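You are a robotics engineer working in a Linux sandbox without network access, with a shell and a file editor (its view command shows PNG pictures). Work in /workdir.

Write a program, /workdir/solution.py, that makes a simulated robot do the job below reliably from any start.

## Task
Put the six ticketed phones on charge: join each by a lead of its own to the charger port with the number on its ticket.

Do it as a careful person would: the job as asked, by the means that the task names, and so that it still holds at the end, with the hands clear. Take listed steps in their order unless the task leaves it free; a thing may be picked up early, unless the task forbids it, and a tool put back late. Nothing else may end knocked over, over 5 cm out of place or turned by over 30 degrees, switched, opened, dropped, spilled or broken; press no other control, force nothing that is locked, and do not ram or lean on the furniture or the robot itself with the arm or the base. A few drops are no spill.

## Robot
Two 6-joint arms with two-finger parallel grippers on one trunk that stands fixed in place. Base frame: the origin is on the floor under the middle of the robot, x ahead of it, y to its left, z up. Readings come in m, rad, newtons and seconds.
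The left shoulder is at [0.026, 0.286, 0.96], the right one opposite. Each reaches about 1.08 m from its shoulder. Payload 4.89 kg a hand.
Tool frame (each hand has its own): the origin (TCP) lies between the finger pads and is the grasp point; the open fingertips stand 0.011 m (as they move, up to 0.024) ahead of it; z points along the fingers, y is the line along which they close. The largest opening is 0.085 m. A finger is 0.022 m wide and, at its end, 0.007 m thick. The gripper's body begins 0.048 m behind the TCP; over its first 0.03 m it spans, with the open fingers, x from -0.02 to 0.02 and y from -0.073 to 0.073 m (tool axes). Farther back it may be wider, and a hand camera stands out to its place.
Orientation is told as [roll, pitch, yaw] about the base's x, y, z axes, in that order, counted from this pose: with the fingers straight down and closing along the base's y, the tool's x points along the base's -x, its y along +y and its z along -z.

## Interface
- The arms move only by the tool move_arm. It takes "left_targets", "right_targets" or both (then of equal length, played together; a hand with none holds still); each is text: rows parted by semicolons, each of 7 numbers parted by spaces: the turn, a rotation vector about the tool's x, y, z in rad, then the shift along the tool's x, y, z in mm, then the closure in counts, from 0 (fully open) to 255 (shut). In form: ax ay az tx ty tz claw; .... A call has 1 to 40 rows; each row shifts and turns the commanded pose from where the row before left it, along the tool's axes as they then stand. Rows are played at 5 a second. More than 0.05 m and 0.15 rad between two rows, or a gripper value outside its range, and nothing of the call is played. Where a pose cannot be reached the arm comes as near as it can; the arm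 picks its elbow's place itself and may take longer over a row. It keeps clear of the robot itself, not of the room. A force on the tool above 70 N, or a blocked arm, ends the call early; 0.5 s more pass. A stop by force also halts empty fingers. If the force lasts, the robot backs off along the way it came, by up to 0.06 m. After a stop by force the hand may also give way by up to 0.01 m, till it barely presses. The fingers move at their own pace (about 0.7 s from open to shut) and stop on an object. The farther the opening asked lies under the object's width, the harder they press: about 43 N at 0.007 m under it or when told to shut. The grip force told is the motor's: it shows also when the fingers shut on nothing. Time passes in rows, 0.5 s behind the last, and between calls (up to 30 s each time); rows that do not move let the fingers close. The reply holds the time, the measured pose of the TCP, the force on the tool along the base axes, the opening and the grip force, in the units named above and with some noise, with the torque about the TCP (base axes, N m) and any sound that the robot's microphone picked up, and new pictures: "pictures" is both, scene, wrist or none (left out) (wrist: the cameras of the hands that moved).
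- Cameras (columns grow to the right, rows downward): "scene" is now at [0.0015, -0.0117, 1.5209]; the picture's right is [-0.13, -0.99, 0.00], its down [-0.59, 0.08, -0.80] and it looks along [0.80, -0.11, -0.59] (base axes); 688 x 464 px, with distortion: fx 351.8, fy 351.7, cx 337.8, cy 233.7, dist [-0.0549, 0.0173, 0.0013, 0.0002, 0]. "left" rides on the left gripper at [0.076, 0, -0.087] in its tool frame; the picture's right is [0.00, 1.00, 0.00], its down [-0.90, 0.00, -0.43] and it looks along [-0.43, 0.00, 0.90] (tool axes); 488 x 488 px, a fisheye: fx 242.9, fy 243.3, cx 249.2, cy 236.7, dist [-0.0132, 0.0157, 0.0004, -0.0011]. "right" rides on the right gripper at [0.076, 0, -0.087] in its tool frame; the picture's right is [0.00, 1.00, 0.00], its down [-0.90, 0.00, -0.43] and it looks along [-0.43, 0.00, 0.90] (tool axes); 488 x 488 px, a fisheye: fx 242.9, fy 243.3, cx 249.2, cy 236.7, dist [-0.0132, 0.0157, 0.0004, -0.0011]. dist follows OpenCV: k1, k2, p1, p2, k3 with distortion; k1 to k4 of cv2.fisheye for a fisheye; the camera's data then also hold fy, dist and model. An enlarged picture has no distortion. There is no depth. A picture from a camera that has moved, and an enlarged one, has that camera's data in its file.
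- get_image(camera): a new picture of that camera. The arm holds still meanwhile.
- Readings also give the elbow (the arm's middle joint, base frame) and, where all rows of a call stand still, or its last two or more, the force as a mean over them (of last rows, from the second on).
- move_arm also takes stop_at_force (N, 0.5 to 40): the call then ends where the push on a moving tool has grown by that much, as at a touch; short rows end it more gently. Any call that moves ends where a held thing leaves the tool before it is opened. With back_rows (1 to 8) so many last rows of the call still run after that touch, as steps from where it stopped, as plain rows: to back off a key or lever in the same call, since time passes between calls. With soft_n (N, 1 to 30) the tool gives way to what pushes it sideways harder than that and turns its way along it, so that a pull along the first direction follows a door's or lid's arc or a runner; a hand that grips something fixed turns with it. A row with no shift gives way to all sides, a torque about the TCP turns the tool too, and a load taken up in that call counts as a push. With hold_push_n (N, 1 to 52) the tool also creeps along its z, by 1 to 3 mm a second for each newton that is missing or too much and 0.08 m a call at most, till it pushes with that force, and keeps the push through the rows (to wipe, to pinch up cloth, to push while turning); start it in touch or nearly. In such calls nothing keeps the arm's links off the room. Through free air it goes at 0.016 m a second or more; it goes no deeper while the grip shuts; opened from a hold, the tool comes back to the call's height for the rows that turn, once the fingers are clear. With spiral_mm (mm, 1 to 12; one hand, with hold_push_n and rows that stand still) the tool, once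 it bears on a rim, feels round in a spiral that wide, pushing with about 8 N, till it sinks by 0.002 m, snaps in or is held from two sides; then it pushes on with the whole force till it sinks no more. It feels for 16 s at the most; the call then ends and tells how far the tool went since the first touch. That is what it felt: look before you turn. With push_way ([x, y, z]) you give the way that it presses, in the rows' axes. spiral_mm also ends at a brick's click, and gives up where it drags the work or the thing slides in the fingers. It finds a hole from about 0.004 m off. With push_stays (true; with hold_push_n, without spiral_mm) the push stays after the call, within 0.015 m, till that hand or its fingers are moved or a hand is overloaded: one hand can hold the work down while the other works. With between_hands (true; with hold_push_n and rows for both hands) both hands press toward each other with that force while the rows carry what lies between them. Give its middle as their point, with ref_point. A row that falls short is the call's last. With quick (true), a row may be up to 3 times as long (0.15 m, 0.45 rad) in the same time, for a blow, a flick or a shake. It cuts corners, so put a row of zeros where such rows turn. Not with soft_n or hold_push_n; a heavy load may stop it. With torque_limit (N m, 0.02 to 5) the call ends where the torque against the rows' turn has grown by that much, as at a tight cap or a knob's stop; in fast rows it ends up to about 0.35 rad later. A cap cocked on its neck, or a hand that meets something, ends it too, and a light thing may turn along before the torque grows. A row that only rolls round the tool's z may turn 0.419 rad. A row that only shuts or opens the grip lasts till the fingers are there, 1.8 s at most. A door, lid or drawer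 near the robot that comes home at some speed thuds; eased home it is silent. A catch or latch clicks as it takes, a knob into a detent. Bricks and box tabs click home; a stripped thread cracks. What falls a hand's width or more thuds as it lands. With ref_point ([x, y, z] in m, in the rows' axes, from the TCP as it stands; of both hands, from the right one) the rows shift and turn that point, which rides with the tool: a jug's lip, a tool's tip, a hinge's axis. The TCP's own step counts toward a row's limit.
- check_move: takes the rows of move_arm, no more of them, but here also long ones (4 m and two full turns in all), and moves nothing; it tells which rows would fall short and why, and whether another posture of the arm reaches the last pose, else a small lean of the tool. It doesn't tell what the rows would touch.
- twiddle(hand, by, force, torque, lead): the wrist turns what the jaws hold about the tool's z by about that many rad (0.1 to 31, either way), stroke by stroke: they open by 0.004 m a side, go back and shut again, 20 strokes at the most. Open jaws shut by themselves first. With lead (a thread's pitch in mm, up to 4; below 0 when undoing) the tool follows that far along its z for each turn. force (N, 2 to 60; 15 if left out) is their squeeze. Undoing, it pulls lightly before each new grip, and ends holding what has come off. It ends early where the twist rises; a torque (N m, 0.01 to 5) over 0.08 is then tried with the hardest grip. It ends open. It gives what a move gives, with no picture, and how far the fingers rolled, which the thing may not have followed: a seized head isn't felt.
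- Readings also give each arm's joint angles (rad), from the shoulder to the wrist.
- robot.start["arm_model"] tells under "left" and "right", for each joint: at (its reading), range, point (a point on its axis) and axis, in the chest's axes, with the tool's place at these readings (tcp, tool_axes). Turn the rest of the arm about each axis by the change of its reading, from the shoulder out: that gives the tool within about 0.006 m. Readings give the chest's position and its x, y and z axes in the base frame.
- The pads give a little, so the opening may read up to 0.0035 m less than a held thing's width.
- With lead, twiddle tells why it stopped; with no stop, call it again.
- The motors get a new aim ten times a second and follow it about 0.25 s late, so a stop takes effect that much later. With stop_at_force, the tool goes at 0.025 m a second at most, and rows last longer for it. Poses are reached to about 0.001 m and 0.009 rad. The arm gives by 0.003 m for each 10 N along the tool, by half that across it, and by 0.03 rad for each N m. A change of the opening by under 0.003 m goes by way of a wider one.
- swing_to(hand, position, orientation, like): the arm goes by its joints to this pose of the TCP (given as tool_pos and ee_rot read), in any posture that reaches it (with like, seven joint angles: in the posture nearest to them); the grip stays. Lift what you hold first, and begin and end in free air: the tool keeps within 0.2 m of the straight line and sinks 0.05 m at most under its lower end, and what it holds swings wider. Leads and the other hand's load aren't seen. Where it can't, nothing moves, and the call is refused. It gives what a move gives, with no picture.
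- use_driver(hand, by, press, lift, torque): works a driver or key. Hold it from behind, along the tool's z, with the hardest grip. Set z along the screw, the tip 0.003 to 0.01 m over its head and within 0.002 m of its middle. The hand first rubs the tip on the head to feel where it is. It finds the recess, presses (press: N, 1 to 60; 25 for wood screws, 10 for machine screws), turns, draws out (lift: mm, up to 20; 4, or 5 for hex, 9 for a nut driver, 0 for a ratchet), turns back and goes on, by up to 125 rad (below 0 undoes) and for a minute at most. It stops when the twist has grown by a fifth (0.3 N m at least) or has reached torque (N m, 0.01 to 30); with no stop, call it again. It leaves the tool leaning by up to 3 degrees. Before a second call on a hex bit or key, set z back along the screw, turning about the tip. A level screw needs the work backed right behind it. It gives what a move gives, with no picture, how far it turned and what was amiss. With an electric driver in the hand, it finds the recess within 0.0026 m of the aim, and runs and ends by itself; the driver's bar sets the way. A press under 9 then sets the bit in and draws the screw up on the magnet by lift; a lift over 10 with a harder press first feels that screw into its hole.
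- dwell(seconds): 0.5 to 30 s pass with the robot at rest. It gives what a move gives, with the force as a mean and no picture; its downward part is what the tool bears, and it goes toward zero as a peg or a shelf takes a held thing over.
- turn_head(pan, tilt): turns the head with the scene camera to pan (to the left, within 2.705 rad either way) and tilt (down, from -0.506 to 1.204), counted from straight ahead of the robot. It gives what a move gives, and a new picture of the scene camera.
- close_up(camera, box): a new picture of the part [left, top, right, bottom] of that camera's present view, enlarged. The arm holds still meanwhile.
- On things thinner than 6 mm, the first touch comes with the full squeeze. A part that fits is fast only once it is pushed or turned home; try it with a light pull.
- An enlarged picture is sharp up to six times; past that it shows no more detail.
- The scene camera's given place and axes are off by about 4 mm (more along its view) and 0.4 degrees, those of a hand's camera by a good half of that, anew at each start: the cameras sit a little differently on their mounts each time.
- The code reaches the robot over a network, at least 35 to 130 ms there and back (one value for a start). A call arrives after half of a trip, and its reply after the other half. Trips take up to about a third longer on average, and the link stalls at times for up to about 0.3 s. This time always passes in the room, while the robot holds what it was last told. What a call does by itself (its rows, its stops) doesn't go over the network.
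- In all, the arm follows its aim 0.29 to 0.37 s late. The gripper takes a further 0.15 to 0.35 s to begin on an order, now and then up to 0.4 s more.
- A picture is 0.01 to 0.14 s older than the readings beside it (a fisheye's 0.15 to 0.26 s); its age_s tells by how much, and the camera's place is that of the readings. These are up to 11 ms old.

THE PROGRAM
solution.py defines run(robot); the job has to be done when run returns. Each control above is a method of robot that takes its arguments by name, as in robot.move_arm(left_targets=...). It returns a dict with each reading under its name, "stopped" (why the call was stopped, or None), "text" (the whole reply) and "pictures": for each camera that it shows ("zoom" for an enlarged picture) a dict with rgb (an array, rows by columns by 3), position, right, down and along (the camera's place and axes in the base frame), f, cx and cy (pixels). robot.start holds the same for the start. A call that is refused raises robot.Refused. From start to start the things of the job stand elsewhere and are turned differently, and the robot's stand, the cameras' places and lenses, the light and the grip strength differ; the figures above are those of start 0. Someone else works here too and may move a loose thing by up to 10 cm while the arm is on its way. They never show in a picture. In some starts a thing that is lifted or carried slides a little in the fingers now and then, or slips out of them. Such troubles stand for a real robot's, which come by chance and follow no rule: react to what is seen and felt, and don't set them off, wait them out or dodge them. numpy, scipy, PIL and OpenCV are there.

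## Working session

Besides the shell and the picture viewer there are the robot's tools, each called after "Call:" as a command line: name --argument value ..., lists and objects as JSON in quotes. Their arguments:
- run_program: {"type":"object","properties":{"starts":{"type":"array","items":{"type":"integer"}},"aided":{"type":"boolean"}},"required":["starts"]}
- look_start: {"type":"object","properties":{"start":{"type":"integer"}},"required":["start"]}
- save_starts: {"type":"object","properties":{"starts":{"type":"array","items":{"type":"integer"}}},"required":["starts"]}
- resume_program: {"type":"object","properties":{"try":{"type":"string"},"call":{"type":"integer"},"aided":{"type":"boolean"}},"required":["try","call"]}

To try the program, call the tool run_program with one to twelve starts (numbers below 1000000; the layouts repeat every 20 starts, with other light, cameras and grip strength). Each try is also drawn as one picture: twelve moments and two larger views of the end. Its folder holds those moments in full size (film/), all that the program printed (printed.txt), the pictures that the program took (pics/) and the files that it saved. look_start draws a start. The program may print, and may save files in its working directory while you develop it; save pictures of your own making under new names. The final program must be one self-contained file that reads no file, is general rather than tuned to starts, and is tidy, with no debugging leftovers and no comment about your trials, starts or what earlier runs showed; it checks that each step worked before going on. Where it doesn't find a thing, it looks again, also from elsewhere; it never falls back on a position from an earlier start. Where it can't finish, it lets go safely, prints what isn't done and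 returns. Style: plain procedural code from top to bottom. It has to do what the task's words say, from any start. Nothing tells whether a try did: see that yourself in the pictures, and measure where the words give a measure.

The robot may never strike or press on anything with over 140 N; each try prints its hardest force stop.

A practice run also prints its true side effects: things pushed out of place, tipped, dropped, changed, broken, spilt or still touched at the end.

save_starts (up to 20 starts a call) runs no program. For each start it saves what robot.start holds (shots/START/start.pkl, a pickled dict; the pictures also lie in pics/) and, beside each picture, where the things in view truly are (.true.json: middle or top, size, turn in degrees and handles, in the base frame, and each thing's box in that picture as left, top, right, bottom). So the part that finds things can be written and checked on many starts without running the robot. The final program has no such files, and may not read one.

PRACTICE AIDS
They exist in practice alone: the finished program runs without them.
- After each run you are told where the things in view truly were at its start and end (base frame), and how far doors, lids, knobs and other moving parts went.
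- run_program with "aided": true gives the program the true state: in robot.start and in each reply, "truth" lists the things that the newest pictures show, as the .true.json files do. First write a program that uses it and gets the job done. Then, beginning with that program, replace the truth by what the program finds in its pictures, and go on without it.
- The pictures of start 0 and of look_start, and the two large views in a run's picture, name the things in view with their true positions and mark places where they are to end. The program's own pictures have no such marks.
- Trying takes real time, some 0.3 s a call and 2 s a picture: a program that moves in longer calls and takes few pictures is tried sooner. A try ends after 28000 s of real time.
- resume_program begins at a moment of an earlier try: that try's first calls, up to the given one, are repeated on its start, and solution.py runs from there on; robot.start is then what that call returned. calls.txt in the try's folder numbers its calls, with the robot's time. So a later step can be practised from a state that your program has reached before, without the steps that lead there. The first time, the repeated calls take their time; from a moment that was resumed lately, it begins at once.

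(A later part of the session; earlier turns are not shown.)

```bash
cd /workdir && wc -l src/*.py solution.py && cat work/build.sh
```

```text
    80 src/a_head.py
    94 src/b_geom.py
   137 src/c_move.py
   213 src/d_station.py
   283 src/e_plugs.py
   114 src/f_search.py
   173 src/g_grip.py
   185 src/h_insert.py
    28 src/z_arm.py
   108 src/z_run.py
    30 src/z_survey.py
  1387 solution.py
  2832 total
#!/bin/bash
# usage: build.sh [last part] ; FINAL=1 strips #DBG lines
cd /workdir
cat src/[a-y]_*.py ${1:-src/z_run.py} > solution.py
if [ -n "$FINAL" ]; then python3 - <<'PY'
import re
s=open('/workdir/solution.py').read()
s=re.sub(r'(?s)#DBG\{.*?#DBG\}\n','',s)
s=''.join(l for l in s.splitlines(True) if not l.rstrip().endswith('#DBG'))
s=re.sub(r'\n{4,}','\n\n\n',s)
open('/workdir/solution.py','w').write(s)
PY
fi
python3 -m pyflakes solution.py 2>/dev/null || python3 -c "import ast;ast.parse(open('/workdir/solution.py').read())"
```

```bash
cd /workdir && cat src/a_head.py src/b_geom.py src/c_move.py
```

```text
"""Put six ticketed phones on charge, each by its own lead to the port with its ticket's number.

Lengths are in metres and angles in radians. The charger and the two phone racks stand in one
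row, the "station". Its frame has the origin on the table under the middle of the charger's
front, x pointing into the ports, y to the left and z up.
"""
import cv2
import numpy as np
from scipy.optimize import least_squares, linear_sum_assignment
from scipy.spatial.transform import Rotation

# ---------------------------------------------------------------- the shapes of things
TABLE_GUESS = 0.74
TABLE_HALF_WIDTH = 0.38
STATION_HALF_WIDTH = 0.34
PORT_Y = 0.026 * np.array([2.5, 1.5, 0.5, -0.5, -1.5, -2.5])
PHONE_Y = np.array([0.2937, 0.2135, 0.1333, -0.1333, -0.2135, -0.2937])
TICKET_DIGIT = dict(x=0.047, z=0.0295, width=0.0265, height=0.038)
PORT_DIGIT = dict(x=0.0185, z=0.045, width=0.013, height=0.021)
BODY_LENGTH = 0.024
BOOT_WIDTH = 0.006
CABLE_WIDTH = 0.0036
ROW_X = -0.038
PLUGS = {
    "large": dict(width=0.016, height=0.008, metal=(0.009, 0.012, 0.0045),
                  socket_z=0.022, aim_over=0.0008, flush=0.0, socket_inside=(0.0131, 0.0055)),
    "small": dict(width=0.0122, height=0.0065, metal=(0.0065, 0.0083, 0.0026),
                  socket_z=0.025, aim_over=0.0, flush=-0.001, socket_inside=(0.0094, 0.0036)),
}
# Tints are logarithms of red over green and of blue over green, counted from the table's.
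LEAD_TINTS = {"red": (0.85, 0.06), "blue": (-0.45, 0.64), "green": (-0.68, -0.38)}
LEADS = ("white", "grey", "black", *LEAD_TINTS)
DIGIT_SHAPES = """
...###.... ..#####... ...####... .....###.. .########. ...#####..
.#####.... .########. .########. .....###.. .########. ..#######.
######.... ####..###. .###..###. ....####.. .##....... .###..###.
##..###... ###....### ###....### ...##.##.. .##....... ###.......
....###... .......### .......##. ...##.##.. .##....... ###.......
....###... ......###. ......###. ..##..##.. .#######.. ###.####..
....###... .....####. ....####.. ..##..##.. #########. #########.
....###... ....####.. ....#####. .##...##.. ###...#### ###....###
....###... ...###.... .......### ##....##.. .......### ###....###
....###... ..###..... .......### ########## .......### ###....###
....###... .###...... ###....### ########## .......### ###....###
....###... ####...... ####..#### ......##.. ###...#### .###..####
########## ########## .########. ......##.. .########. ..#######.
########## ########## ...#####.. ......##.. ..#####... ...#####..
"""
DIGITS = [np.array([[c == "#" for c in line.split()[k]] for line in DIGIT_SHAPES.split("\n")[1:-1]],
                   np.float32) for k in range(6)]

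# ---------------------------------------------------------------- the robot
HANDS = ("left", "right")
FINGERS_DOWN = np.diag([-1.0, 1.0, -1.0])
FINGERTIP = 0.024
FINGER_WIDTH = 0.022
FINGER_THICKNESS = 0.007
FULL_OPENING = 0.085
FINGER_PLAY = 0.0035
SHUT = 255
TRAVEL_HEIGHT = 0.08
CARRY_HEIGHT = 0.062
PUSH_FORCE = 20
ARM_GIVE = 0.0003
# Sideways and upward offsets with which a plug is offered to its socket, for a first and a second grip.
AIMS = (((0, 0), (0, -0.0018), (0, 0.0018), (0, 0.0036)), ((0, 0), (0.0015, 0), (-0.0015, 0), (0, -0.0036)))
MOST_MOVES = 18
PARK = {"left": np.array([0.42, 0.47, 1.02]), "right": np.array([0.42, -0.47, 1.02])}
#DBG{
COUNT, PICS, EVENTS, LINES = [0], {}, [], []
FAULTS, RNG = 0, [None]
def note(*a):
    LINES.append(" ".join(np.array2string(x, precision=2, suppress_small=True, max_line_width=300) if isinstance(x, np.ndarray) else "%.2f" % x if isinstance(x, float) else str(x) for x in a))
def event(*a):
    EVENTS.append(a)
def dump(job):
    import pickle
    open("log.txt", "w").write("\n".join(LINES) + "\n")
    pickle.dump(dict(pics=PICS, events=EVENTS, job={k: v for k, v in job.items() if k not in ("robot", "arms")}), open("log.pkl", "wb"))
#DBG}


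# ================================================================ geometry
def about_z(angle):
    return Rotation.from_rotvec([0, 0, angle]).as_matrix()


def heading(yaw):
    """Level unit vectors for one yaw or several."""
    return np.stack([np.cos(yaw), np.sin(yaw), np.zeros_like(yaw, float)], -1)


def at_height(point, z):
    return np.array([point[0], point[1], z])


def tool_axes(yaw, pitch=0.0):
    return Rotation.from_euler("xyz", [0, pitch, yaw]).as_matrix() @ FINGERS_DOWN


def wrap(angle):
    return (angle + np.pi) % (2 * np.pi) - np.pi


def in_base(station, x, y, z):
    return station["origin"] + about_z(station["yaw"]) @ np.array([x, y, z])


def in_station(station, points):
    return (points - station["origin"]) @ about_z(station["yaw"])


def camera_axes(pic):
    return np.column_stack([pic["right"], pic["down"], pic["along"]])


def project(pic, points):
    """Pixel (column, row) of points given in the base frame."""
    x, y, z = np.moveaxis((np.asarray(points) - pic["position"]) @ camera_axes(pic), -1, 0)
    if pic.get("model") == "fisheye":
        r = np.hypot(x, y) + 1e-12
        angle = np.arctan2(r, z)
        bent = angle * np.polyval([*pic["dist"][::-1], 1], angle ** 2)
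        a, b = x / r * bent, y / r * bent
    else:
        a, b = x / np.maximum(z, 1e-6), y / np.maximum(z, 1e-6)
        if pic.get("model"):
            r2 = np.minimum(a * a + b * b, 3.0)
            scale = 1 + pic["dist"][0] * r2 + pic["dist"][1] * r2 ** 2
            a, b = a * scale, b * scale
    return np.stack([pic["f"] * a + pic["cx"], pic.get("fy", pic["f"]) * b + pic["cy"]], -1)


def sample(pic, points):
    """Colours of a grid of points, and which of them lie inside the picture."""
    uv = project(pic, points).astype(np.float32)
    rows, cols = pic["rgb"].shape[:2]
    seen = (uv[..., 0] > 0) & (uv[..., 0] < cols - 1) & (uv[..., 1] > 0) & (uv[..., 1] < rows - 1)
    rgb = cv2.remap(pic["rgb"].astype(np.float32), uv[..., 0], uv[..., 1], cv2.INTER_LINEAR,
                    borderMode=cv2.BORDER_REPLICATE)
    return rgb, seen


def grid(centre, across, down, width, height, step):
    """Points on a plane round a centre, laid out like the pixels of a picture."""
    cols = np.arange(-round(width / 2 / step), round(width / 2 / step) + 1) * step
    rows = np.arange(-round(height / 2 / step), round(height / 2 / step) + 1) * step
    return centre + cols[None, :, None] * across + rows[:, None, None] * down


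def flat_grid(centre, yaw, width, length, step):
    """A level grid as seen from above, with the direction yaw pointing up."""
    axes = about_z(yaw)
    return grid(centre, -axes[:, 1], -axes[:, 0], width, length, step)


def peak(score):
    """Row, column (to a fraction of a pixel) and value of the highest point."""
    r, c = np.unravel_index(np.argmax(score), score.shape)
    place = []
    for line, i in ((score[:, c], r), (score[r], c)):
        bend = line[i - 1] - 2 * line[i] + line[i + 1] if 0 < i < len(line) - 1 else 0
        place.append(i + 0.5 * (line[i - 1] - line[i + 1]) / bend if bend < 0 else float(i))
    return place[0], place[1], float(score[r, c])


def grid_point(points, row, col):
    return points[0, 0] + row * (points[1, 0] - points[0, 0]) + col * (points[0, 1] - points[0, 0])


def window(image, row, col, half_rows, half_cols):
    """A part of an image round a pixel, with the part's first row and column."""
    r0, c0 = max(int(round(row)) - half_rows, 0), max(int(round(col)) - half_cols, 0)
    return image[r0:int(round(row)) + half_rows + 1, c0:int(round(col)) + half_cols + 1], r0, c0


# ================================================================ moving and taking pictures
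def measured_pose(reply, hand):
    turn = Rotation.from_euler("xyz", reply[hand + "_ee_rot"]).as_matrix()
    return np.array(reply[hand + "_tool_pos"], float), turn @ FINGERS_DOWN


def new_arm(start, hand):
    """What the program keeps about an arm: its commanded pose, last readings and camera."""
    pos, axes = measured_pose(start, hand)
    pic = start["pictures"][hand]
    lens = {k: v for k, v in pic.items() if k != "rgb"}
    return dict(hand=hand, pos=pos, axes=axes, way=np.zeros(3), claw=0, reply=start, readings=3, pops=0,
                lens=lens, mount_error=np.zeros(6), mount_pos=axes.T @ (pic["position"] - pos), mount_axes=axes.T @ camera_axes(pic),
                column=np.array(start["arm_model"][hand]["point"][0][:2]))


def claw_for(opening):
    return int(np.clip(round(255 * (1 - opening / FULL_OPENING)), 0, 255))


def leg_rows(arm, pos, axes=None, step=0.045, count=None):
    """Rows of a straight leg from the commanded pose, which is advanced to the leg's end."""
    axes = arm["axes"] if axes is None else axes
    turn = Rotation.from_matrix(arm["axes"].T @ axes).as_rotvec()
    shift = pos - arm["pos"]
    count = count or int(max(1, np.ceil(np.linalg.norm(shift) / step), np.ceil(np.linalg.norm(turn) / 0.14)))
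    rows = []
    for _ in range(count):
        numbers = [*(turn / count), *(1000 * arm["axes"].T @ shift / count)]
        rows.append(" ".join("%.5f" % n for n in numbers) + " %d" % arm["claw"])
        arm["axes"] = arm["axes"] @ Rotation.from_rotvec(turn / count).as_matrix()
    arm["pos"], arm["axes"], arm["way"] = np.array(pos, float), axes, shift / (np.linalg.norm(shift) + 1e-9)
    return rows


def still_rows(arm, count=1):
    return ["0 0 0 0 0 0 %d" % arm["claw"]] * count


def note_reply(arm, reply, pushing=False):
    """Keep the readings. The record of the commanded pose is a running mean of what they show;
    after a push or a stop, it is set along the way that the tool went."""
    arm["reply"] = reply
    arm["pops"] += "pop" in reply["text"]
    pos, axes = measured_pose(reply, arm["hand"])
    shift, turn = pos - arm["pos"], Rotation.from_matrix(arm["axes"].T @ axes).as_rotvec()
    note("  mv", arm["hand"][0], reply["time"], 1000 * shift, 1000 * turn, reply[arm["hand"] + "_force"], 1000 * reply[arm["hand"] + "_opening"], (reply["stopped"] or "")[:90], [l for l in reply["text"].split("\n") if "heard" in l] or "")  #DBG
    way = -arm["axes"][:, 0] if pushing else arm["way"]
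    if (pushing or reply["stopped"]) and np.linalg.norm(np.cross(way, shift)) < 0.005 and np.linalg.norm(turn) < 0.04:
        force = np.array(reply[arm["hand"] + "_force"]) * (pushing and not reply["stopped"])
        arm["pos"] = arm["pos"] + way * (way @ (shift - ARM_GIVE * force))
        arm["readings"] = 3
        return
    if reply["stopped"] or np.linalg.norm(shift) > 0.008 or np.linalg.norm(turn) > 0.04:
        arm["readings"] = 0
    share = 1 / min(arm["readings"] + 1, 8)
    arm["readings"] += 1
    arm["pos"] = arm["pos"] + share * shift
    arm["axes"] = arm["axes"] @ Rotation.from_rotvec(share * turn).as_matrix()


def play(robot, arm, rows, **options):
    for first in range(0, len(rows), 40):
        reply = robot.move_arm(**{arm["hand"] + "_targets": ";".join(rows[first:first + 40])}, **options)
        if reply["stopped"]:
            break
    note_reply(arm, reply, "hold_push_n" in options)
    return reply


def trim(robot, arm, place, tolerance, point=np.zeros(3)):
    """Take out the arm's play: nudge a point of the tool to a place, within a tolerance for each axis."""
    for _ in range(4):
        pos, axes = measured_pose(arm["reply"], arm["hand"])
        miss = place - pos - axes @ point
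        if arm["reply"]["stopped"] or np.all(np.abs(miss) < tolerance) or np.linalg.norm(miss) > 0.008:
            return
        play(robot, arm, leg_rows(arm, arm["pos"] + 0.8 * miss), stop_at_force=4)


def play_both(robot, arms, rows):
    count = max(len(rows[hand]) for hand in HANDS)
    rows = {hand: rows[hand] + still_rows(arms[hand], count - len(rows[hand])) for hand in HANDS}
    for first in range(0, count, 40):
        reply = robot.move_arm(**{hand + "_targets": ";".join(rows[hand][first:first + 40]) for hand in HANDS})
        if reply["stopped"]:
            break
    for hand in HANDS:
        note_reply(arms[hand], reply)


def with_pose(pic, position, axes):
    return dict(pic, position=position, right=axes[:, 0], down=axes[:, 1], along=axes[:, 2])


def corrected(pic, mount_error):
    axes = camera_axes(pic)
    return with_pose(dict(pic, uncorrected=pic), pic["position"] + axes @ mount_error[:3],
                     axes @ Rotation.from_rotvec(mount_error[3:]).as_matrix())


def enlarge(robot, camera, view, size, points):
    """An enlarged picture of a camera that takes in the given points."""
    uv = project(view, points).reshape(-1, 2)
    low, high = np.clip(uv.min(0), 0, np.array(size) - 20), np.clip(uv.max(0), 0, size)
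    high = np.maximum(high, low + 20)
    COUNT[0] += 1  #DBG
    return robot.close_up(camera=camera, box=[int(n) for n in (*low, *high)])["pictures"]["zoom"]


def hand_picture(robot, arm, points):
    pos, axes = measured_pose(arm["reply"], arm["hand"])
    view = with_pose(arm["lens"], pos + axes @ arm["mount_pos"], axes @ arm["mount_axes"])
    size = robot.start["pictures"][arm["hand"]]["rgb"].shape[1::-1]
    pic = corrected(enlarge(robot, arm["hand"], view, size, points), arm["mount_error"])
    pic["index"] = COUNT[0] - 1  #DBG
    PICS[pic["index"]] = dict({k: v for k, v in pic.items() if k not in ("rgb", "uncorrected")}, tool_pos=pos, tool_axes=axes)  #DBG
    return dict(pic, tool_pos=pos, tool_axes=axes)


def scene_picture(robot, view, points):
    return enlarge(robot, "scene", view, view["rgb"].shape[1::-1], points)


def outline(centre, yaw, width, length):
    """Corners and side middles of a level rectangle."""
    steps = [(i * length / 2, j * width / 2, 0) for i in (-1, 0, 1) for j in (-1, 0, 1)]
    return centre + np.array(steps) @ about_z(yaw).T


def viewing_place(arm, target, axes, distance, lean):
    """The TCP's place from which the camera sees a target this far off and this far over its axis."""
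    camera = axes @ arm["mount_axes"]
    sight = np.cos(lean) * camera[:, 2] - np.sin(lean) * camera[:, 1]
    return target - distance * sight - axes @ arm["mount_pos"]
```

```bash
cd /workdir && cat src/d_station.py src/e_plugs.py
```

```text
# ================================================================ finding and reading the station
def digit_template(digit, size, step):
    """A dark digit with a pale margin, at the scale of a grid."""
    fine = cv2.resize(DIGITS[digit], (round(size["width"] / step) * 4, round(size["height"] / step) * 4))
    margin = 4 * max(1, round(0.003 / step))
    fine = np.pad(fine, ((margin, margin), (2 * margin, 2 * margin)))
    return 1 - cv2.resize(fine, None, fx=0.25, fy=0.25, interpolation=cv2.INTER_AREA)


def match(image, template):
    """Normalised correlation with the template's middle at each pixel."""
    rows, cols = template.shape
    padded = cv2.copyMakeBorder(image, rows // 2, (rows - 1) // 2, cols // 2, (cols - 1) // 2,
                                cv2.BORDER_REPLICATE)
    return cv2.matchTemplate(padded, template, cv2.TM_CCOEFF_NORMED)


def ticket_row(pic, centre):
    """The station's pose from the row of six ticket digits, or None."""
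    step, best = 0.002, (0, None, None, None)
    templates = [digit_template(d, TICKET_DIGIT, step) for d in range(6)]
    shifts = np.round(-PHONE_Y / step).astype(int)
    for yaw in np.radians(np.arange(-21, 22, 3)):
        points = flat_grid(centre, yaw, 1.3, 0.6, step)
        rgb, seen = sample(pic, points)
        likeness = np.max([match(rgb.mean(2), t) for t in templates], 0) * seen
        wide = cv2.dilate(likeness, np.ones((7, 7)))
        row, col, score = peak(np.mean([np.roll(wide, -s, 1) for s in shifts], 0))
        if score > best[0]:
            best = (score, points, likeness, (row, col))
    score, points, likeness, place = best
    if score < 0.6:
        return None
    found = []
    for shift in shifts:
        part, r0, c0 = window(likeness, place[0], place[1] + shift, 8, 8)
        if part.size == 0 or part.max() < 0.45:
            return None
        row, col, _ = peak(part)
        found.append(grid_point(points, r0 + row, c0 + col))
    slope, middle = np.polyfit(PHONE_Y, np.array(found), 1)
    yaw = np.arctan2(-slope[0], slope[1])
    note("row score %.2f scale %.3f" % (score, np.linalg.norm(slope)))  #DBG
    return dict(origin=middle - about_z(yaw) @ [TICKET_DIGIT["x"], 0, TICKET_DIGIT["z"]], yaw=yaw)


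def digit_scores(pic, station, y, size, dark):
    """How much the digit printed at this place looks like each of 1 to 6."""
    step = size["height"] / 80
    centre = in_base(station, size["x"], y, size["z"])
    rgb, _ = sample(pic, flat_grid(centre, station["yaw"], 2.2 * size["width"], 1.6 * size["height"], step))
    grey = rgb.mean(2)
    low, high = np.percentile(window(grey, grey.shape[0] / 2, grey.shape[1] / 2, 36, 22)[0], [8, 92])
    ink = (grey < (low + high) / 2) == dark
    _, labels, stats, middles = cv2.connectedComponentsWithStats(ink.astype(np.uint8))
    fitting = [k for k in range(1, len(stats)) if 60 < stats[k, 3] < 100 and stats[k, 4] > 400
               and abs(middles[k, 0] / grey.shape[1] - 0.5) < 0.22]
    if not fitting:
        return np.zeros(6)
    k = min(fitting, key=lambda k: abs(middles[k, 0] / grey.shape[1] - 0.5))
    left, top, width, height = stats[k, :4]
    shape = cv2.resize((labels == k)[top:top + height, left:left + width].astype(np.float32), (10, 14),
                       interpolation=cv2.INTER_AREA)
    return np.nan_to_num([np.corrcoef(shape.ravel(), d.ravel())[0, 1] for d in DIGITS])


def numbers_from(scores, least):
    """Give each of six digits a different number; None if the reading is doubtful."""
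    scores = np.array(scores)
    rows, cols = linear_sum_assignment(-scores)
    note("digits", cols + 1, np.round(scores[rows, cols], 2), np.round(np.sort(scores, 1)[:, -2], 2))  #DBG
    return [int(c) + 1 for c in cols] if np.sort(scores[rows, cols])[1] > least else None


def find_station(robot):
    """Find the station with the head camera and read the tickets and the port numbers."""
    for pan, tilt in ((0, 0.8), (0.3, 0.7), (-0.3, 0.7), (0, 0.95)):
        view = robot.turn_head(pan=pan, tilt=tilt)["pictures"]["scene"]
        centre = about_z(pan / 2) @ [0.78, 0, TABLE_GUESS + TICKET_DIGIT["z"]]
        station = ticket_row(scene_picture(robot, view, outline(centre, pan / 2, 1.0, 0.4)), centre)
        if station is None:
            continue
        tickets = []
        for rack in (PHONE_Y[:3], PHONE_Y[3:]):
            middle = in_base(station, TICKET_DIGIT["x"], rack[1], TICKET_DIGIT["z"])
            pic = scene_picture(robot, view, outline(middle, station["yaw"], 0.25, 0.1))
            tickets += [digit_scores(pic, station, y, TICKET_DIGIT, True) for y in rack]
        middle = in_base(station, PORT_DIGIT["x"], 0, PORT_DIGIT["z"])
        pic = scene_picture(robot, view, outline(middle, station["yaw"], 0.2, 0.1))
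        station["tickets"] = numbers_from(tickets, 0.6)
        station["port_numbers"] = numbers_from([digit_scores(pic, station, y, PORT_DIGIT, False)
                                                for y in PORT_Y], 0.3)
        if station["tickets"] and station["port_numbers"]:
            return station
    return None


def box_sum(image, width, height, step):
    """Sum of an image over a centred box whose sides need not be whole pixels."""
    sides = []
    for half in (width / 2 / step, height / 2 / step):
        at = np.arange(-np.ceil(half), np.ceil(half) + 1)
        sides.append(np.clip(half + 0.5 - np.abs(at), 0, 1).astype(np.float32))
    return cv2.sepFilter2D(image, -1, *sides, borderType=cv2.BORDER_REPLICATE) * step ** 2


def socket_map(pic, centre, yaw, kind, width, height):
    """How much each point of an upright face looks like a socket: dark within a pale rim."""
    step = 0.00015
    points = grid(centre, -about_z(yaw)[:, 1], np.array([0, 0, -1.0]), width, height, step)
    rgb, seen = sample(pic, points)
    light = np.log(rgb.mean(2) + 8)
    w, h = PLUGS[kind]["socket_inside"]
    sizes = [(w + grow, h + grow) for grow in (-0.0018, 0, 0.0014, 0.003)]
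    sums = [box_sum(light, a, b, step) for a, b in sizes]
    inner, rim, outer = [(sums[i + 1] - sums[i]) / (np.prod(sizes[i + 1]) - np.prod(sizes[i])) for i in range(3)]
    score = np.minimum(rim - inner, 1) + (rim - outer if kind == "large" else 0)
    return points, score * seen, step


def find_socket(pic, guess, yaw, kind, slack):
    """The point of the face through guess at which a socket shows, and how plainly it does."""
    points, score, step = socket_map(pic, guess, yaw, kind, 2 * slack + 0.02, 2 * slack + 0.012)
    reach = round(slack / step)
    part, r0, c0 = window(score, score.shape[0] // 2, score.shape[1] // 2, reach, reach)
    row, col, value = peak(part)
    return grid_point(points, r0 + row, c0 + col), value


def find_ports(pic, station, slack):
    """Points on the lines of sight to those of the charger's ports that show in a picture."""
    centre = in_base(station, 0, 0, PLUGS["large"]["socket_z"])
    points, score, step = socket_map(pic, centre, station["yaw"], "large", 0.16 + 2 * slack, 0.012 + 2 * slack)
    shifts = np.round(-PORT_Y / step).astype(int)
    wide = cv2.dilate(score, np.ones((25, 25)))
    together = np.mean([np.roll(wide, -s, 1) for s in shifts], 0)
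    reach = round(slack / step)
    part, r0, c0 = window(together, score.shape[0] // 2, score.shape[1] // 2, reach, reach)
    row, col, _ = peak(part)
    ports = []
    for shift in shifts:
        part, r1, c1 = window(score, r0 + row, c0 + col + shift, 30, 30)
        r, c, value = peak(part)
        if value > 0.25:
            ports.append(grid_point(points, r1 + r, c1 + c))
    note("ports", len(ports), "%.2f" % together.max())  #DBG
    return ports


def fit_station(station, sightings):
    """Fit the station's pose and each hand camera's mounting error to the ports seen."""
    def misses(x):
        pose = dict(origin=x[:3], yaw=x[3])
        errors = dict(zip(HANDS, x[4:].reshape(2, 6)))
        out = [x[4:] / np.tile([0.003] * 3 + [0.004] * 3, 2), [(x[2] - TABLE_GUESS) / 0.005]]
        ports = np.array([in_base(pose, 0, y, PLUGS["large"]["socket_z"]) for y in PORT_Y])
        for hand, pic, pixels in sightings:
            size = np.linalg.norm(ports - pic["position"], axis=1)[:, None] / pic["f"]
            miss = ((project(corrected(pic, errors[hand]), ports) - pixels) * size / 0.00015).ravel()
            out.append(miss / (1 + miss ** 2 / 4) ** 0.4)
        return np.concatenate(out)

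    fit = least_squares(misses, [*station["origin"], station["yaw"]] + [0.0] * 12, x_scale=0.001)
    note("fit", 1000 * fit.x, "rms %.2f" % np.sqrt(np.mean(fit.fun[13:] ** 2)))  #DBG
    return (dict(origin=fit.x[:3], yaw=fit.x[3]), dict(zip(HANDS, fit.x[4:].reshape(2, 6))),
            np.sqrt(np.mean(fit.fun ** 2)))


def calibrate(robot, arms, station, hand, sightings):
    """Look at the ports from several sides with one hand; true if they fit the charger's shape."""
    arm = arms[hand]
    side = 1 if hand == "left" else -1
    good = 0
    for yaw, pitch, distance, lean in ((-0.7, -0.65, 0.22, 0.2), (-0.1, -0.85, 0.19, 0.25),
                                       (0.5, -0.5, 0.22, 0.1), (0, -0.2, 0.19, 0.05)):
        target = in_base(station, 0, 0, PLUGS["large"]["socket_z"])
        axes = tool_axes(station["yaw"] + side * yaw, pitch)
        place = viewing_place(arm, target, axes, distance, lean)
        place[2] = max(place[2], station["origin"][2] + 0.1)
        play(robot, arm, leg_rows(arm, place, axes) + still_rows(arm, 3))
        pic = hand_picture(robot, arm, outline(target, station["yaw"], 0.17 if sightings else 0.21, 0.05))
        ports = find_ports(pic, station, 0.012 if sightings else 0.025)
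        if len(ports) < 6:
            continue
        sighting = (hand, pic["uncorrected"], project(pic, ports))
        pose, errors, miss = fit_station(station, sightings + [sighting])
        if miss < 2.5:
            good += 1
            sightings.append(sighting)
            station.update(pose)
            for name in HANDS:
                arms[name]["mount_error"] = errors[name]
    return good >= 3


def find_phone_sockets(robot, arm, station, phone_y):
    """The sockets of one rack's phones: where they show, else where the rack's shape puts them."""
    yaw, height = station["yaw"], PLUGS["small"]["socket_z"]
    target, axes = in_base(station, 0, phone_y[1], height), tool_axes(yaw, -0.5)
    play(robot, arm, leg_rows(arm, viewing_place(arm, target, axes, 0.22, 0.15), axes) + still_rows(arm, 3))
    pic = hand_picture(robot, arm, outline(target, yaw, 0.2, 0.03))
    sockets = []
    for y in phone_y:
        socket = in_base(station, 0, y, height)
        point, value = find_socket(pic, socket, yaw, "small", 0.004)
        if value > 0.25:
            sight = point - pic["position"]
            socket = pic["position"] + sight * (socket[2] - pic["position"][2]) / sight[2]
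        note("socket", 1000 * (in_station(station, socket) - [0, y, height]), value)  #DBG
        sockets.append(socket)
    return sockets


# ================================================================ finding plugs on the table
def ramp(values, low, high):
    return np.clip((values - low) / (high - low), 0, 1)


def pixel_rays(pic):
    rows, cols = np.indices(pic["rgb"].shape[:2])
    rays = np.stack([(cols - pic["cx"]) / pic["f"], (rows - pic["cy"]) / pic["f"], np.ones(rows.shape)], -1)
    return rays @ camera_axes(pic).T


def box_corners(centre, yaw, size):
    signs = np.array([(i, j, k) for i in (-1, 1) for j in (-1, 1) for k in (-1, 1)])
    return centre + (signs * np.array(size) / 2) @ about_z(yaw).T


def table_mask(pic, station, seated):
    """Pixels that look at the open table: not at the station, a seated plug or the fingers."""
    rays = pixel_rays(pic)
    mask = rays[..., 2] < -0.2
    drop = np.minimum(rays[..., 2:], -0.2)
    for height in (0.0, 0.045):
        points = in_station(station, pic["position"] + rays * (station["origin"][2] + height - pic["position"][2]) / drop)
        mask &= (points[..., 0] < -0.003) | (np.abs(points[..., 1]) > STATION_HALF_WIDTH)
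        if height == 0:
            mask &= np.abs(points[..., 1]) < TABLE_HALF_WIDTH + 0.05
    eye = pic["tool_axes"].T @ (pic["position"] - pic["tool_pos"])
    sight = rays @ pic["tool_axes"]
    mask &= eye[0] + sight[..., 0] * (FINGERTIP - eye[2]) / np.maximum(sight[..., 2], 0.01) > 0.012
    mask = mask.astype(np.uint8)
    for kind, socket in seated:
        size = np.array([BODY_LENGTH + 0.004, PLUGS[kind]["width"] + 0.002, PLUGS[kind]["height"] + 0.002])
        corners = box_corners(socket - about_z(station["yaw"])[:, 0] * BODY_LENGTH / 2, station["yaw"], size)
        if np.all((corners - pic["position"]) @ pic["along"] > 0.02):
            cv2.fillConvexPoly(mask, cv2.convexHull(project(pic, corners).astype(np.int32)), 0)
    return mask > 0


def colour_maps(pic, mask):
    """Per pixel, from 0 to 1: how much it has each lead's colour, and how much it is not bare table."""
    logs = np.log(cv2.GaussianBlur(pic["rgb"].astype(np.float32), (0, 0), 0.8) + 10)
    light, red, blue = logs.mean(2), logs[..., 0] - logs[..., 1], logs[..., 2] - logs[..., 1]
    if mask.sum() < 2000:
        return {name: np.zeros_like(light) for name in (*LEADS, "any")}
    wood = mask & (red - blue >= np.percentile((red - blue)[mask], 35))
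    light, red, blue = [channel - np.median(channel[wood]) for channel in (light, red, blue)]
    bare = (mask & (np.hypot(red, blue) < 0.06) & (light > -0.6)).astype(np.float32)
    blur = 0.015 * pic["f"] / (pic["position"][2] - TABLE_GUESS) / 4
    weight, *sums = [cv2.GaussianBlur(cv2.resize(bare * channel, None, fx=0.25, fy=0.25, interpolation=cv2.INTER_AREA),
                                      (0, 0), blur) for channel in (1, light, red, blue)]
    light, red, blue = [channel - cv2.resize(total / (weight + 0.01), channel.shape[::-1])
                        for channel, total in zip((light, red, blue), sums)]
    tint = np.hypot(red, blue)
    maps = {}
    for name, (a, b) in LEAD_TINTS.items():
        along = (red * a + blue * b) / np.hypot(a, b)
        maps[name] = ramp(along / np.hypot(a, b), 0.3, 0.55) * ramp(along / (tint + 1e-6), 0.8, 0.9)
    neutral = ramp(tint, 0.36, 0.26)
    cold = ramp(blue - red, 0.05, 0.12) * ramp(blue, 0.0, 0.05) * neutral
    maps["white"] = cold * ramp(light, -0.02, 0.12)
    maps["grey"] = cold * ramp(light, 0.17, 0.06) * ramp(light, -0.65, -0.45)
    maps["black"] = neutral * ramp(light, -0.45, -0.7) * np.maximum(ramp(blue - red, 0, 0.06), ramp(light, -0.9, -1.2))
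    maps["any"] = np.max([*maps.values(), cold, ramp(tint, 0.15, 0.25)], 0)
    return {name: (chart * mask).astype(np.float32) for name, chart in maps.items()}


def look_up(chart, pic, points):
    """Values of a picture-sized chart at points in space, 0 outside the picture."""
    uv = project(pic, points).astype(np.float32)
    return cv2.remap(chart, uv[..., 0], uv[..., 1], cv2.INTER_LINEAR, borderValue=0)


def plug_probes(plug, eye, band):
    """Points just inside (weight above 0) and outside (below 0) of a plug's outline as seen from
    eye, in the plug's frame: origin in the middle of its body, x toward the tip. Of a plug in a
    socket only the rear part stands against the table."""
    colour, kind = plug["colour"], plug["kind"]
    w, top, half = PLUGS[kind]["width"] / 2, PLUGS[kind]["height"] / 2 - 0.0004, BODY_LENGTH / 2
    pale = {"white": 1.5, "grey": 0.8}.get(colour, 0)  # pale flanks take on the table's tint
    foot = top * (max(pale - 0.7 * plug.get("in_socket", 0), 0) - 0.8)
    tip = half + PLUGS[kind]["metal"][0]
    probes = []
    for side in (-1, 1):
        z = foot if side * eye[1] > w else top
        for x in np.linspace(-0.8, 0.8, 7) * half:
            probes += [(x, side * (w - band), z, 1), (x, side * (w + band), z, -1)]
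        z = foot if -eye[0] > half else top
        for y in (0.62 * w, 0.8 * w):
            probes += [(band - half, side * y, z, 1), (-band - half, side * (y + 0.0006), z, -1)]
        z = foot if eye[0] > half else top
        for y, beyond in ((0.3 * w, -0.4), (0.82 * w, -1)):
            probes += [(half - band, side * y, z, 1), (half + band, side * y, z, beyond)]
        for back in (0.006, 0.009, 0.012):
            probes += [(-half - back, 0, 0, 0.7), (-half - back, side * 0.006, 0, -0.7)]
        probes += [(tip + 0.004, side * 0.001, 0, -1), (0, side * 0.002, top, 1)]
    probes = np.array([probe for probe in probes if probe[0] < -0.002 or not plug.get("in_socket")])
    return probes[:, :3], probes[:, 3] / probes[probes[:, 3] > 0, 3].sum()


def best_pose(chart, pic, plug, shifts, turns, band):
    """The plug at that one of all these shifts and turns at which it fits its colour's chart best."""
    moves = np.array([(a, b, 0) for a in shifts for b in shifts])
    best = dict(plug, score=-1)
    for yaw in plug["yaw"] + turns:
        axes = about_z(yaw)
        points, weights = plug_probes(plug, axes.T @ (pic["position"] - plug["centre"]), band)
        scores = look_up(chart, pic, plug["centre"] + (moves[:, None] + points[None]) @ axes.T) @ weights
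        if scores.max() > best["score"]:
            best.update(score=float(scores.max()), centre=plug["centre"] + axes @ moves[scores.argmax()], yaw=wrap(yaw))
    return best


def lead_chart(pic, colour, place, blur=0.0004):
    """A lead's colour map, partly set where another lead may hide it, blurred by a length at a place."""
    others = np.max([pic["maps"][name] for name in LEADS if name != colour], 0)
    pixels = blur * pic["f"] / np.linalg.norm(place - pic["position"])
    return cv2.GaussianBlur(np.maximum(pic["maps"][colour], 0.4 * others), (0, 0), pixels)


def refine_pose(chart, pic, plug):
    for reach, turn, band in ((0.002, 0.12, 0.0013), (0.0007, 0.04, 0.001)):
        plug = best_pose(chart, pic, plug, np.linspace(-reach, reach, 9), np.linspace(-turn, turn, 7), band)
    return plug


def find_plugs(pic, colour, table_z):
    """The loose plugs of one colour in a picture, each fitted as either kind."""
    rows, cols = pic["rgb"].shape[:2]
    sight = pixel_rays(pic)[rows // 2, cols // 2]
    middle = pic["position"] + sight * (table_z + 0.006 - pic["position"][2]) / sight[2]
    span = min(0.6, 1.5 * cols * np.linalg.norm(middle - pic["position"]) / pic["f"])
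    points = flat_grid(middle, 0, span, span, 0.001)
    disc = cv2.getStructuringElement(cv2.MORPH_ELLIPSE, (13, 13)).astype(np.float32)
    solid = cv2.filter2D(look_up(pic["maps"][colour], pic, points), -1, disc / disc.sum())
    solid = cv2.GaussianBlur(solid, (0, 0), 2.5)
    chart = lead_chart(pic, colour, middle)
    found = []
    for _ in range(5):
        row, col, value = peak(solid)
        if value < 0.34:
            break
        cv2.circle(solid, (round(col), round(row)), 17, 0, -1)
        fits = {}
        for kind in PLUGS:
            centre = np.array([*grid_point(points, row, col)[:2], table_z + PLUGS[kind]["height"] / 2])
            plug = best_pose(chart, pic, dict(colour=colour, kind=kind, centre=centre, yaw=0.0),
                             np.linspace(-0.009, 0.009, 13), np.radians(np.arange(0, 360, 10)), 0.0018)
            fits[kind] = refine_pose(chart, pic, plug)
        best = max(fits.values(), key=lambda plug: plug["score"])
        corners = project(pic, outline(best["centre"], best["yaw"], 0.022, 0.036))
        if best["score"] > 0.4 and corners.min() > 0 and corners.max() < cols - 1:
            found.append((best["score"], best["centre"], fits))
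    kept = []
    for _, centre, fits in sorted(found, key=lambda entry: -entry[0]):
        if all(np.linalg.norm(centre - other) > 0.013 for other, _ in kept):
            kept.append((centre, fits))
    return [fits for _, fits in kept]


def seat_of(job, pic, end):
    """A plug as it sits in its socket, and how far it stands out."""
    yaw = job["station"]["yaw"]
    home = end["socket"] - heading(yaw) * BODY_LENGTH / 2
    chart = lead_chart(pic, end["colour"], home)
    plug = dict(colour=end["colour"], kind=end["kind"], centre=home, yaw=yaw, in_socket=True)
    plug = best_pose(chart, pic, plug, np.linspace(-0.007, 0.007, 15), np.linspace(-0.24, 0.24, 7), 0.0018)
    plug = refine_pose(chart, pic, plug)
    return plug, heading(yaw) @ (home - plug["centre"]) - PLUGS[end["kind"]]["flush"]


# ================================================================ choosing a grip
def follow_cable(pic, plug, table_z):
    """Points 3 mm apart along a plug's cable, from the boot on and as far as it shows, with their headings."""
    point, yaw = at_height(plug["centre"] - 0.02 * heading(plug["yaw"]), table_z + 0.0025), plug["yaw"]
    chart = lead_chart(pic, plug["colour"], point, 0.001)
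    turns, ahead = np.linspace(-0.4, 0.4, 17), np.linspace(0.002, 0.012, 6)
    course = [(point, yaw)]
    for _ in range(22):
        probes = point - heading(yaw + turns)[:, None] * ahead[:, None]
        scores = look_up(chart, pic, probes).mean(1) - 0.15 * np.abs(turns)
        if scores.max() < 0.3:
            break
        yaw += turns[scores.argmax()]
        point = point - 0.003 * heading(yaw)
        course.append((point, yaw))
    return course


def clutter_round(job, pic, plug, course):
    """Points round a plug, one for each square millimetre: those taken by other things, those taken by
    things taller than a cable on the table, those barred by the station, and those on top of the lead."""
    shape, station = PLUGS[plug["kind"]], job["station"]
    flat = flat_grid(at_height(plug["centre"] - 0.03 * heading(plug["yaw"]), station["origin"][2]),
                     plug["yaw"], 0.11, 0.12, 0.001)
    along, across, _ = np.moveaxis((flat - plug["centre"]) @ about_z(plug["yaw"]), -1, 0)
    body = (np.abs(across) < shape["width"] / 2) & (np.abs(along) < BODY_LENGTH / 2)
    lead = body | (np.abs(across) < np.where(along > 0, shape["width"], BOOT_WIDTH) / 2) & (np.abs(along) < 0.021)
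    for point, _ in course:
        lead |= np.linalg.norm((flat - point)[..., :2], axis=-1) < 0.0022
    distance = 0.001 * cv2.distanceTransform((~lead).astype(np.uint8), cv2.DIST_L2, 5)

    low, top = flat + [0, 0, 0.003], flat + [0, 0, shape["height"]]
    own = cv2.dilate(look_up(pic["maps"][plug["colour"]], pic, low), np.ones((3, 3))) > 0.3
    taken = (look_up(pic["maps"]["any"], pic, low) > 0.5) & (distance > np.where(own, 0.0048, 0.0021))
    disc = cv2.getStructuringElement(cv2.MORPH_ELLIPSE, (7, 7))
    tall = cv2.morphologyEx(taken.astype(np.uint8), cv2.MORPH_OPEN, disc) > 0
    for end in job["ends"]:
        if end["seated"]:
            tall |= taken & (np.linalg.norm(low - end["socket"], axis=-1) < 0.1)
    unseen = look_up(pic["mask"].astype(np.float32), pic, low) < 0.5
    others = np.max([pic["maps"][name] for name in LEADS if name != plug["colour"]], 0)
    hidden = others * (pic["maps"][plug["colour"]] < 0.3)
    inner = (np.abs(across) < shape["width"] / 2 - 0.0005) & (np.abs(along) < BODY_LENGTH / 2 - 0.0015)
    x, y, _ = np.moveaxis(in_station(station, flat), -1, 0)
    return dict(taken=flat[taken | unseen], tall=flat[tall | unseen],
                barred=flat[(x > -0.003) & (np.abs(y) < STATION_HALF_WIDTH)],
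                on_body=flat[inner & (look_up(hidden, pic, top) > 0.5)],
                on_cable=[look_up(hidden, pic, point[None, None])[0, 0] > 0.5 for point, _ in course])


def choose_grip(job, pic, plug, tried):
    """Where along a plug or its cable, and how far over the table, the fingers meet the least clutter.
    A grip that is fit for plugging in is called true; the others serve to bring the plug into the clear."""
    course = follow_cable(pic, plug, job["station"]["origin"][2])
    clutter = clutter_round(job, pic, plug, course)
    places = [(shift, plug["centre"] + shift * heading(plug["yaw"]), plug["yaw"],
               PLUGS[plug["kind"]]["width"] if shift > -0.0245 else BOOT_WIDTH, 0)
              for shift in np.arange(-30, 4) * 0.001]
    places += [(-0.02 - 0.003 * i, *course[i], CABLE_WIDTH, 20 * any(clutter["on_cable"][:i]))
               for i in range(4, len(course) - 3)]
    grips = []
    for shift, point, yaw, width, crossed in places:
        swept = [FINGER_WIDTH / 2 + 0.001, width / 2 + FINGER_PLAY + FINGER_THICKNESS + 0.001, 1]
        taken, tall, barred, on_body = [np.all(np.abs((clutter[name] - point) @ about_z(yaw)) < swept, 1).sum()
                                        for name in ("taken", "tall", "barred", "on_body")]
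        cost = 500 * abs(shift + 0.005) + crossed + tall + 2 * max(on_body - 8, 0) + 200 * (barred > 0)
        grip = dict(shift=shift, point=point, yaw=yaw, width=width, true=False)
        if -0.0105 < shift < -0.0025:
            grips.append(dict(grip, lift=0.001, cost=cost + taken, true=True))
            grips.append(dict(grip, lift=0.0042, cost=cost + 14 + tall + 0.05 * taken))
        else:
            grips.append(dict(grip, lift=0.001 if width > CABLE_WIDTH else 0.0003, cost=cost + 12 + taken))
    for grip in grips:
        grip["cost"] += 20 * sum(old["lift"] == grip["lift"] and abs(old["shift"] - grip["shift"]) < 0.008
                                 for old in tried)
    grip = min(grips, key=lambda grip: grip["cost"])
    grip["true"] &= abs(wrap(plug["yaw"] - job["station"]["yaw"])) < 2.0
    grip["covered"] = len(clutter["on_body"]) > 8
    grip["course"] = course  #DBG
    return grip


def cable_grip(job, pic, colour, near, keep_off):
    """Place and heading of a stretch of a lead's cable that has room for the fingers on both sides, near a
    point but outside the circles of keep_off; None if there is none."""
    step, best = 0.001, (170, None)
    centre = at_height(near, job["station"]["origin"][2] + CABLE_WIDTH / 2)
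    for yaw in job["station"]["yaw"] + np.radians(np.arange(-90, 90, 12)):
        points = flat_grid(centre, yaw, 0.22, 0.22, step)
        line = box_sum(look_up(pic["maps"][colour], pic, points), 0.0025, 0.02, step) / (0.0025 * 0.02)
        taken = 1 - look_up(pic["mask"] - pic["maps"]["any"], pic, points)
        beside = 1e6 * (box_sum(taken, 0.028, 0.026, step) - box_sum(taken, 0.008, 0.026, step))
        cost = beside + 200 * (1 - line) + 800 * np.linalg.norm(points - centre, axis=-1)
        for place, radius in keep_off:
            cost += 200 * (np.linalg.norm((points - place)[..., :2], axis=-1) < radius)
        row, col = np.unravel_index(cost.argmin(), cost.shape)
        if cost[row, col] < best[0]:
            best = (cost[row, col], (points[row, col], yaw))
    note("cable", colour, float(best[0]))  #DBG
    return best[1]


def roomy_spot(job, pic, end):
    """The place near a plug's own in the row where the picture shows the most room to lay and grip it."""
    station, step = job["station"], 0.002
    points = flat_grid(end["row"] + [0, 0, 0.003], station["yaw"], 0.2, 0.16, step)
    taken = 1 - look_up(pic["mask"] - pic["maps"]["any"], pic, points)
    cost = 1e6 * box_sum(taken, 0.042, 0.044, step) + 1500 * np.linalg.norm(points - end["row"], axis=-1)
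    x, y, _ = np.moveaxis(in_station(station, points), -1, 0)
    cost += 1000 * ((x > ROW_X + 0.001) | (x < -0.13) | (np.abs(y) > STATION_HALF_WIDTH))
    return points.reshape(-1, 3)[cost.argmin()] - [0, 0, 0.003]
```

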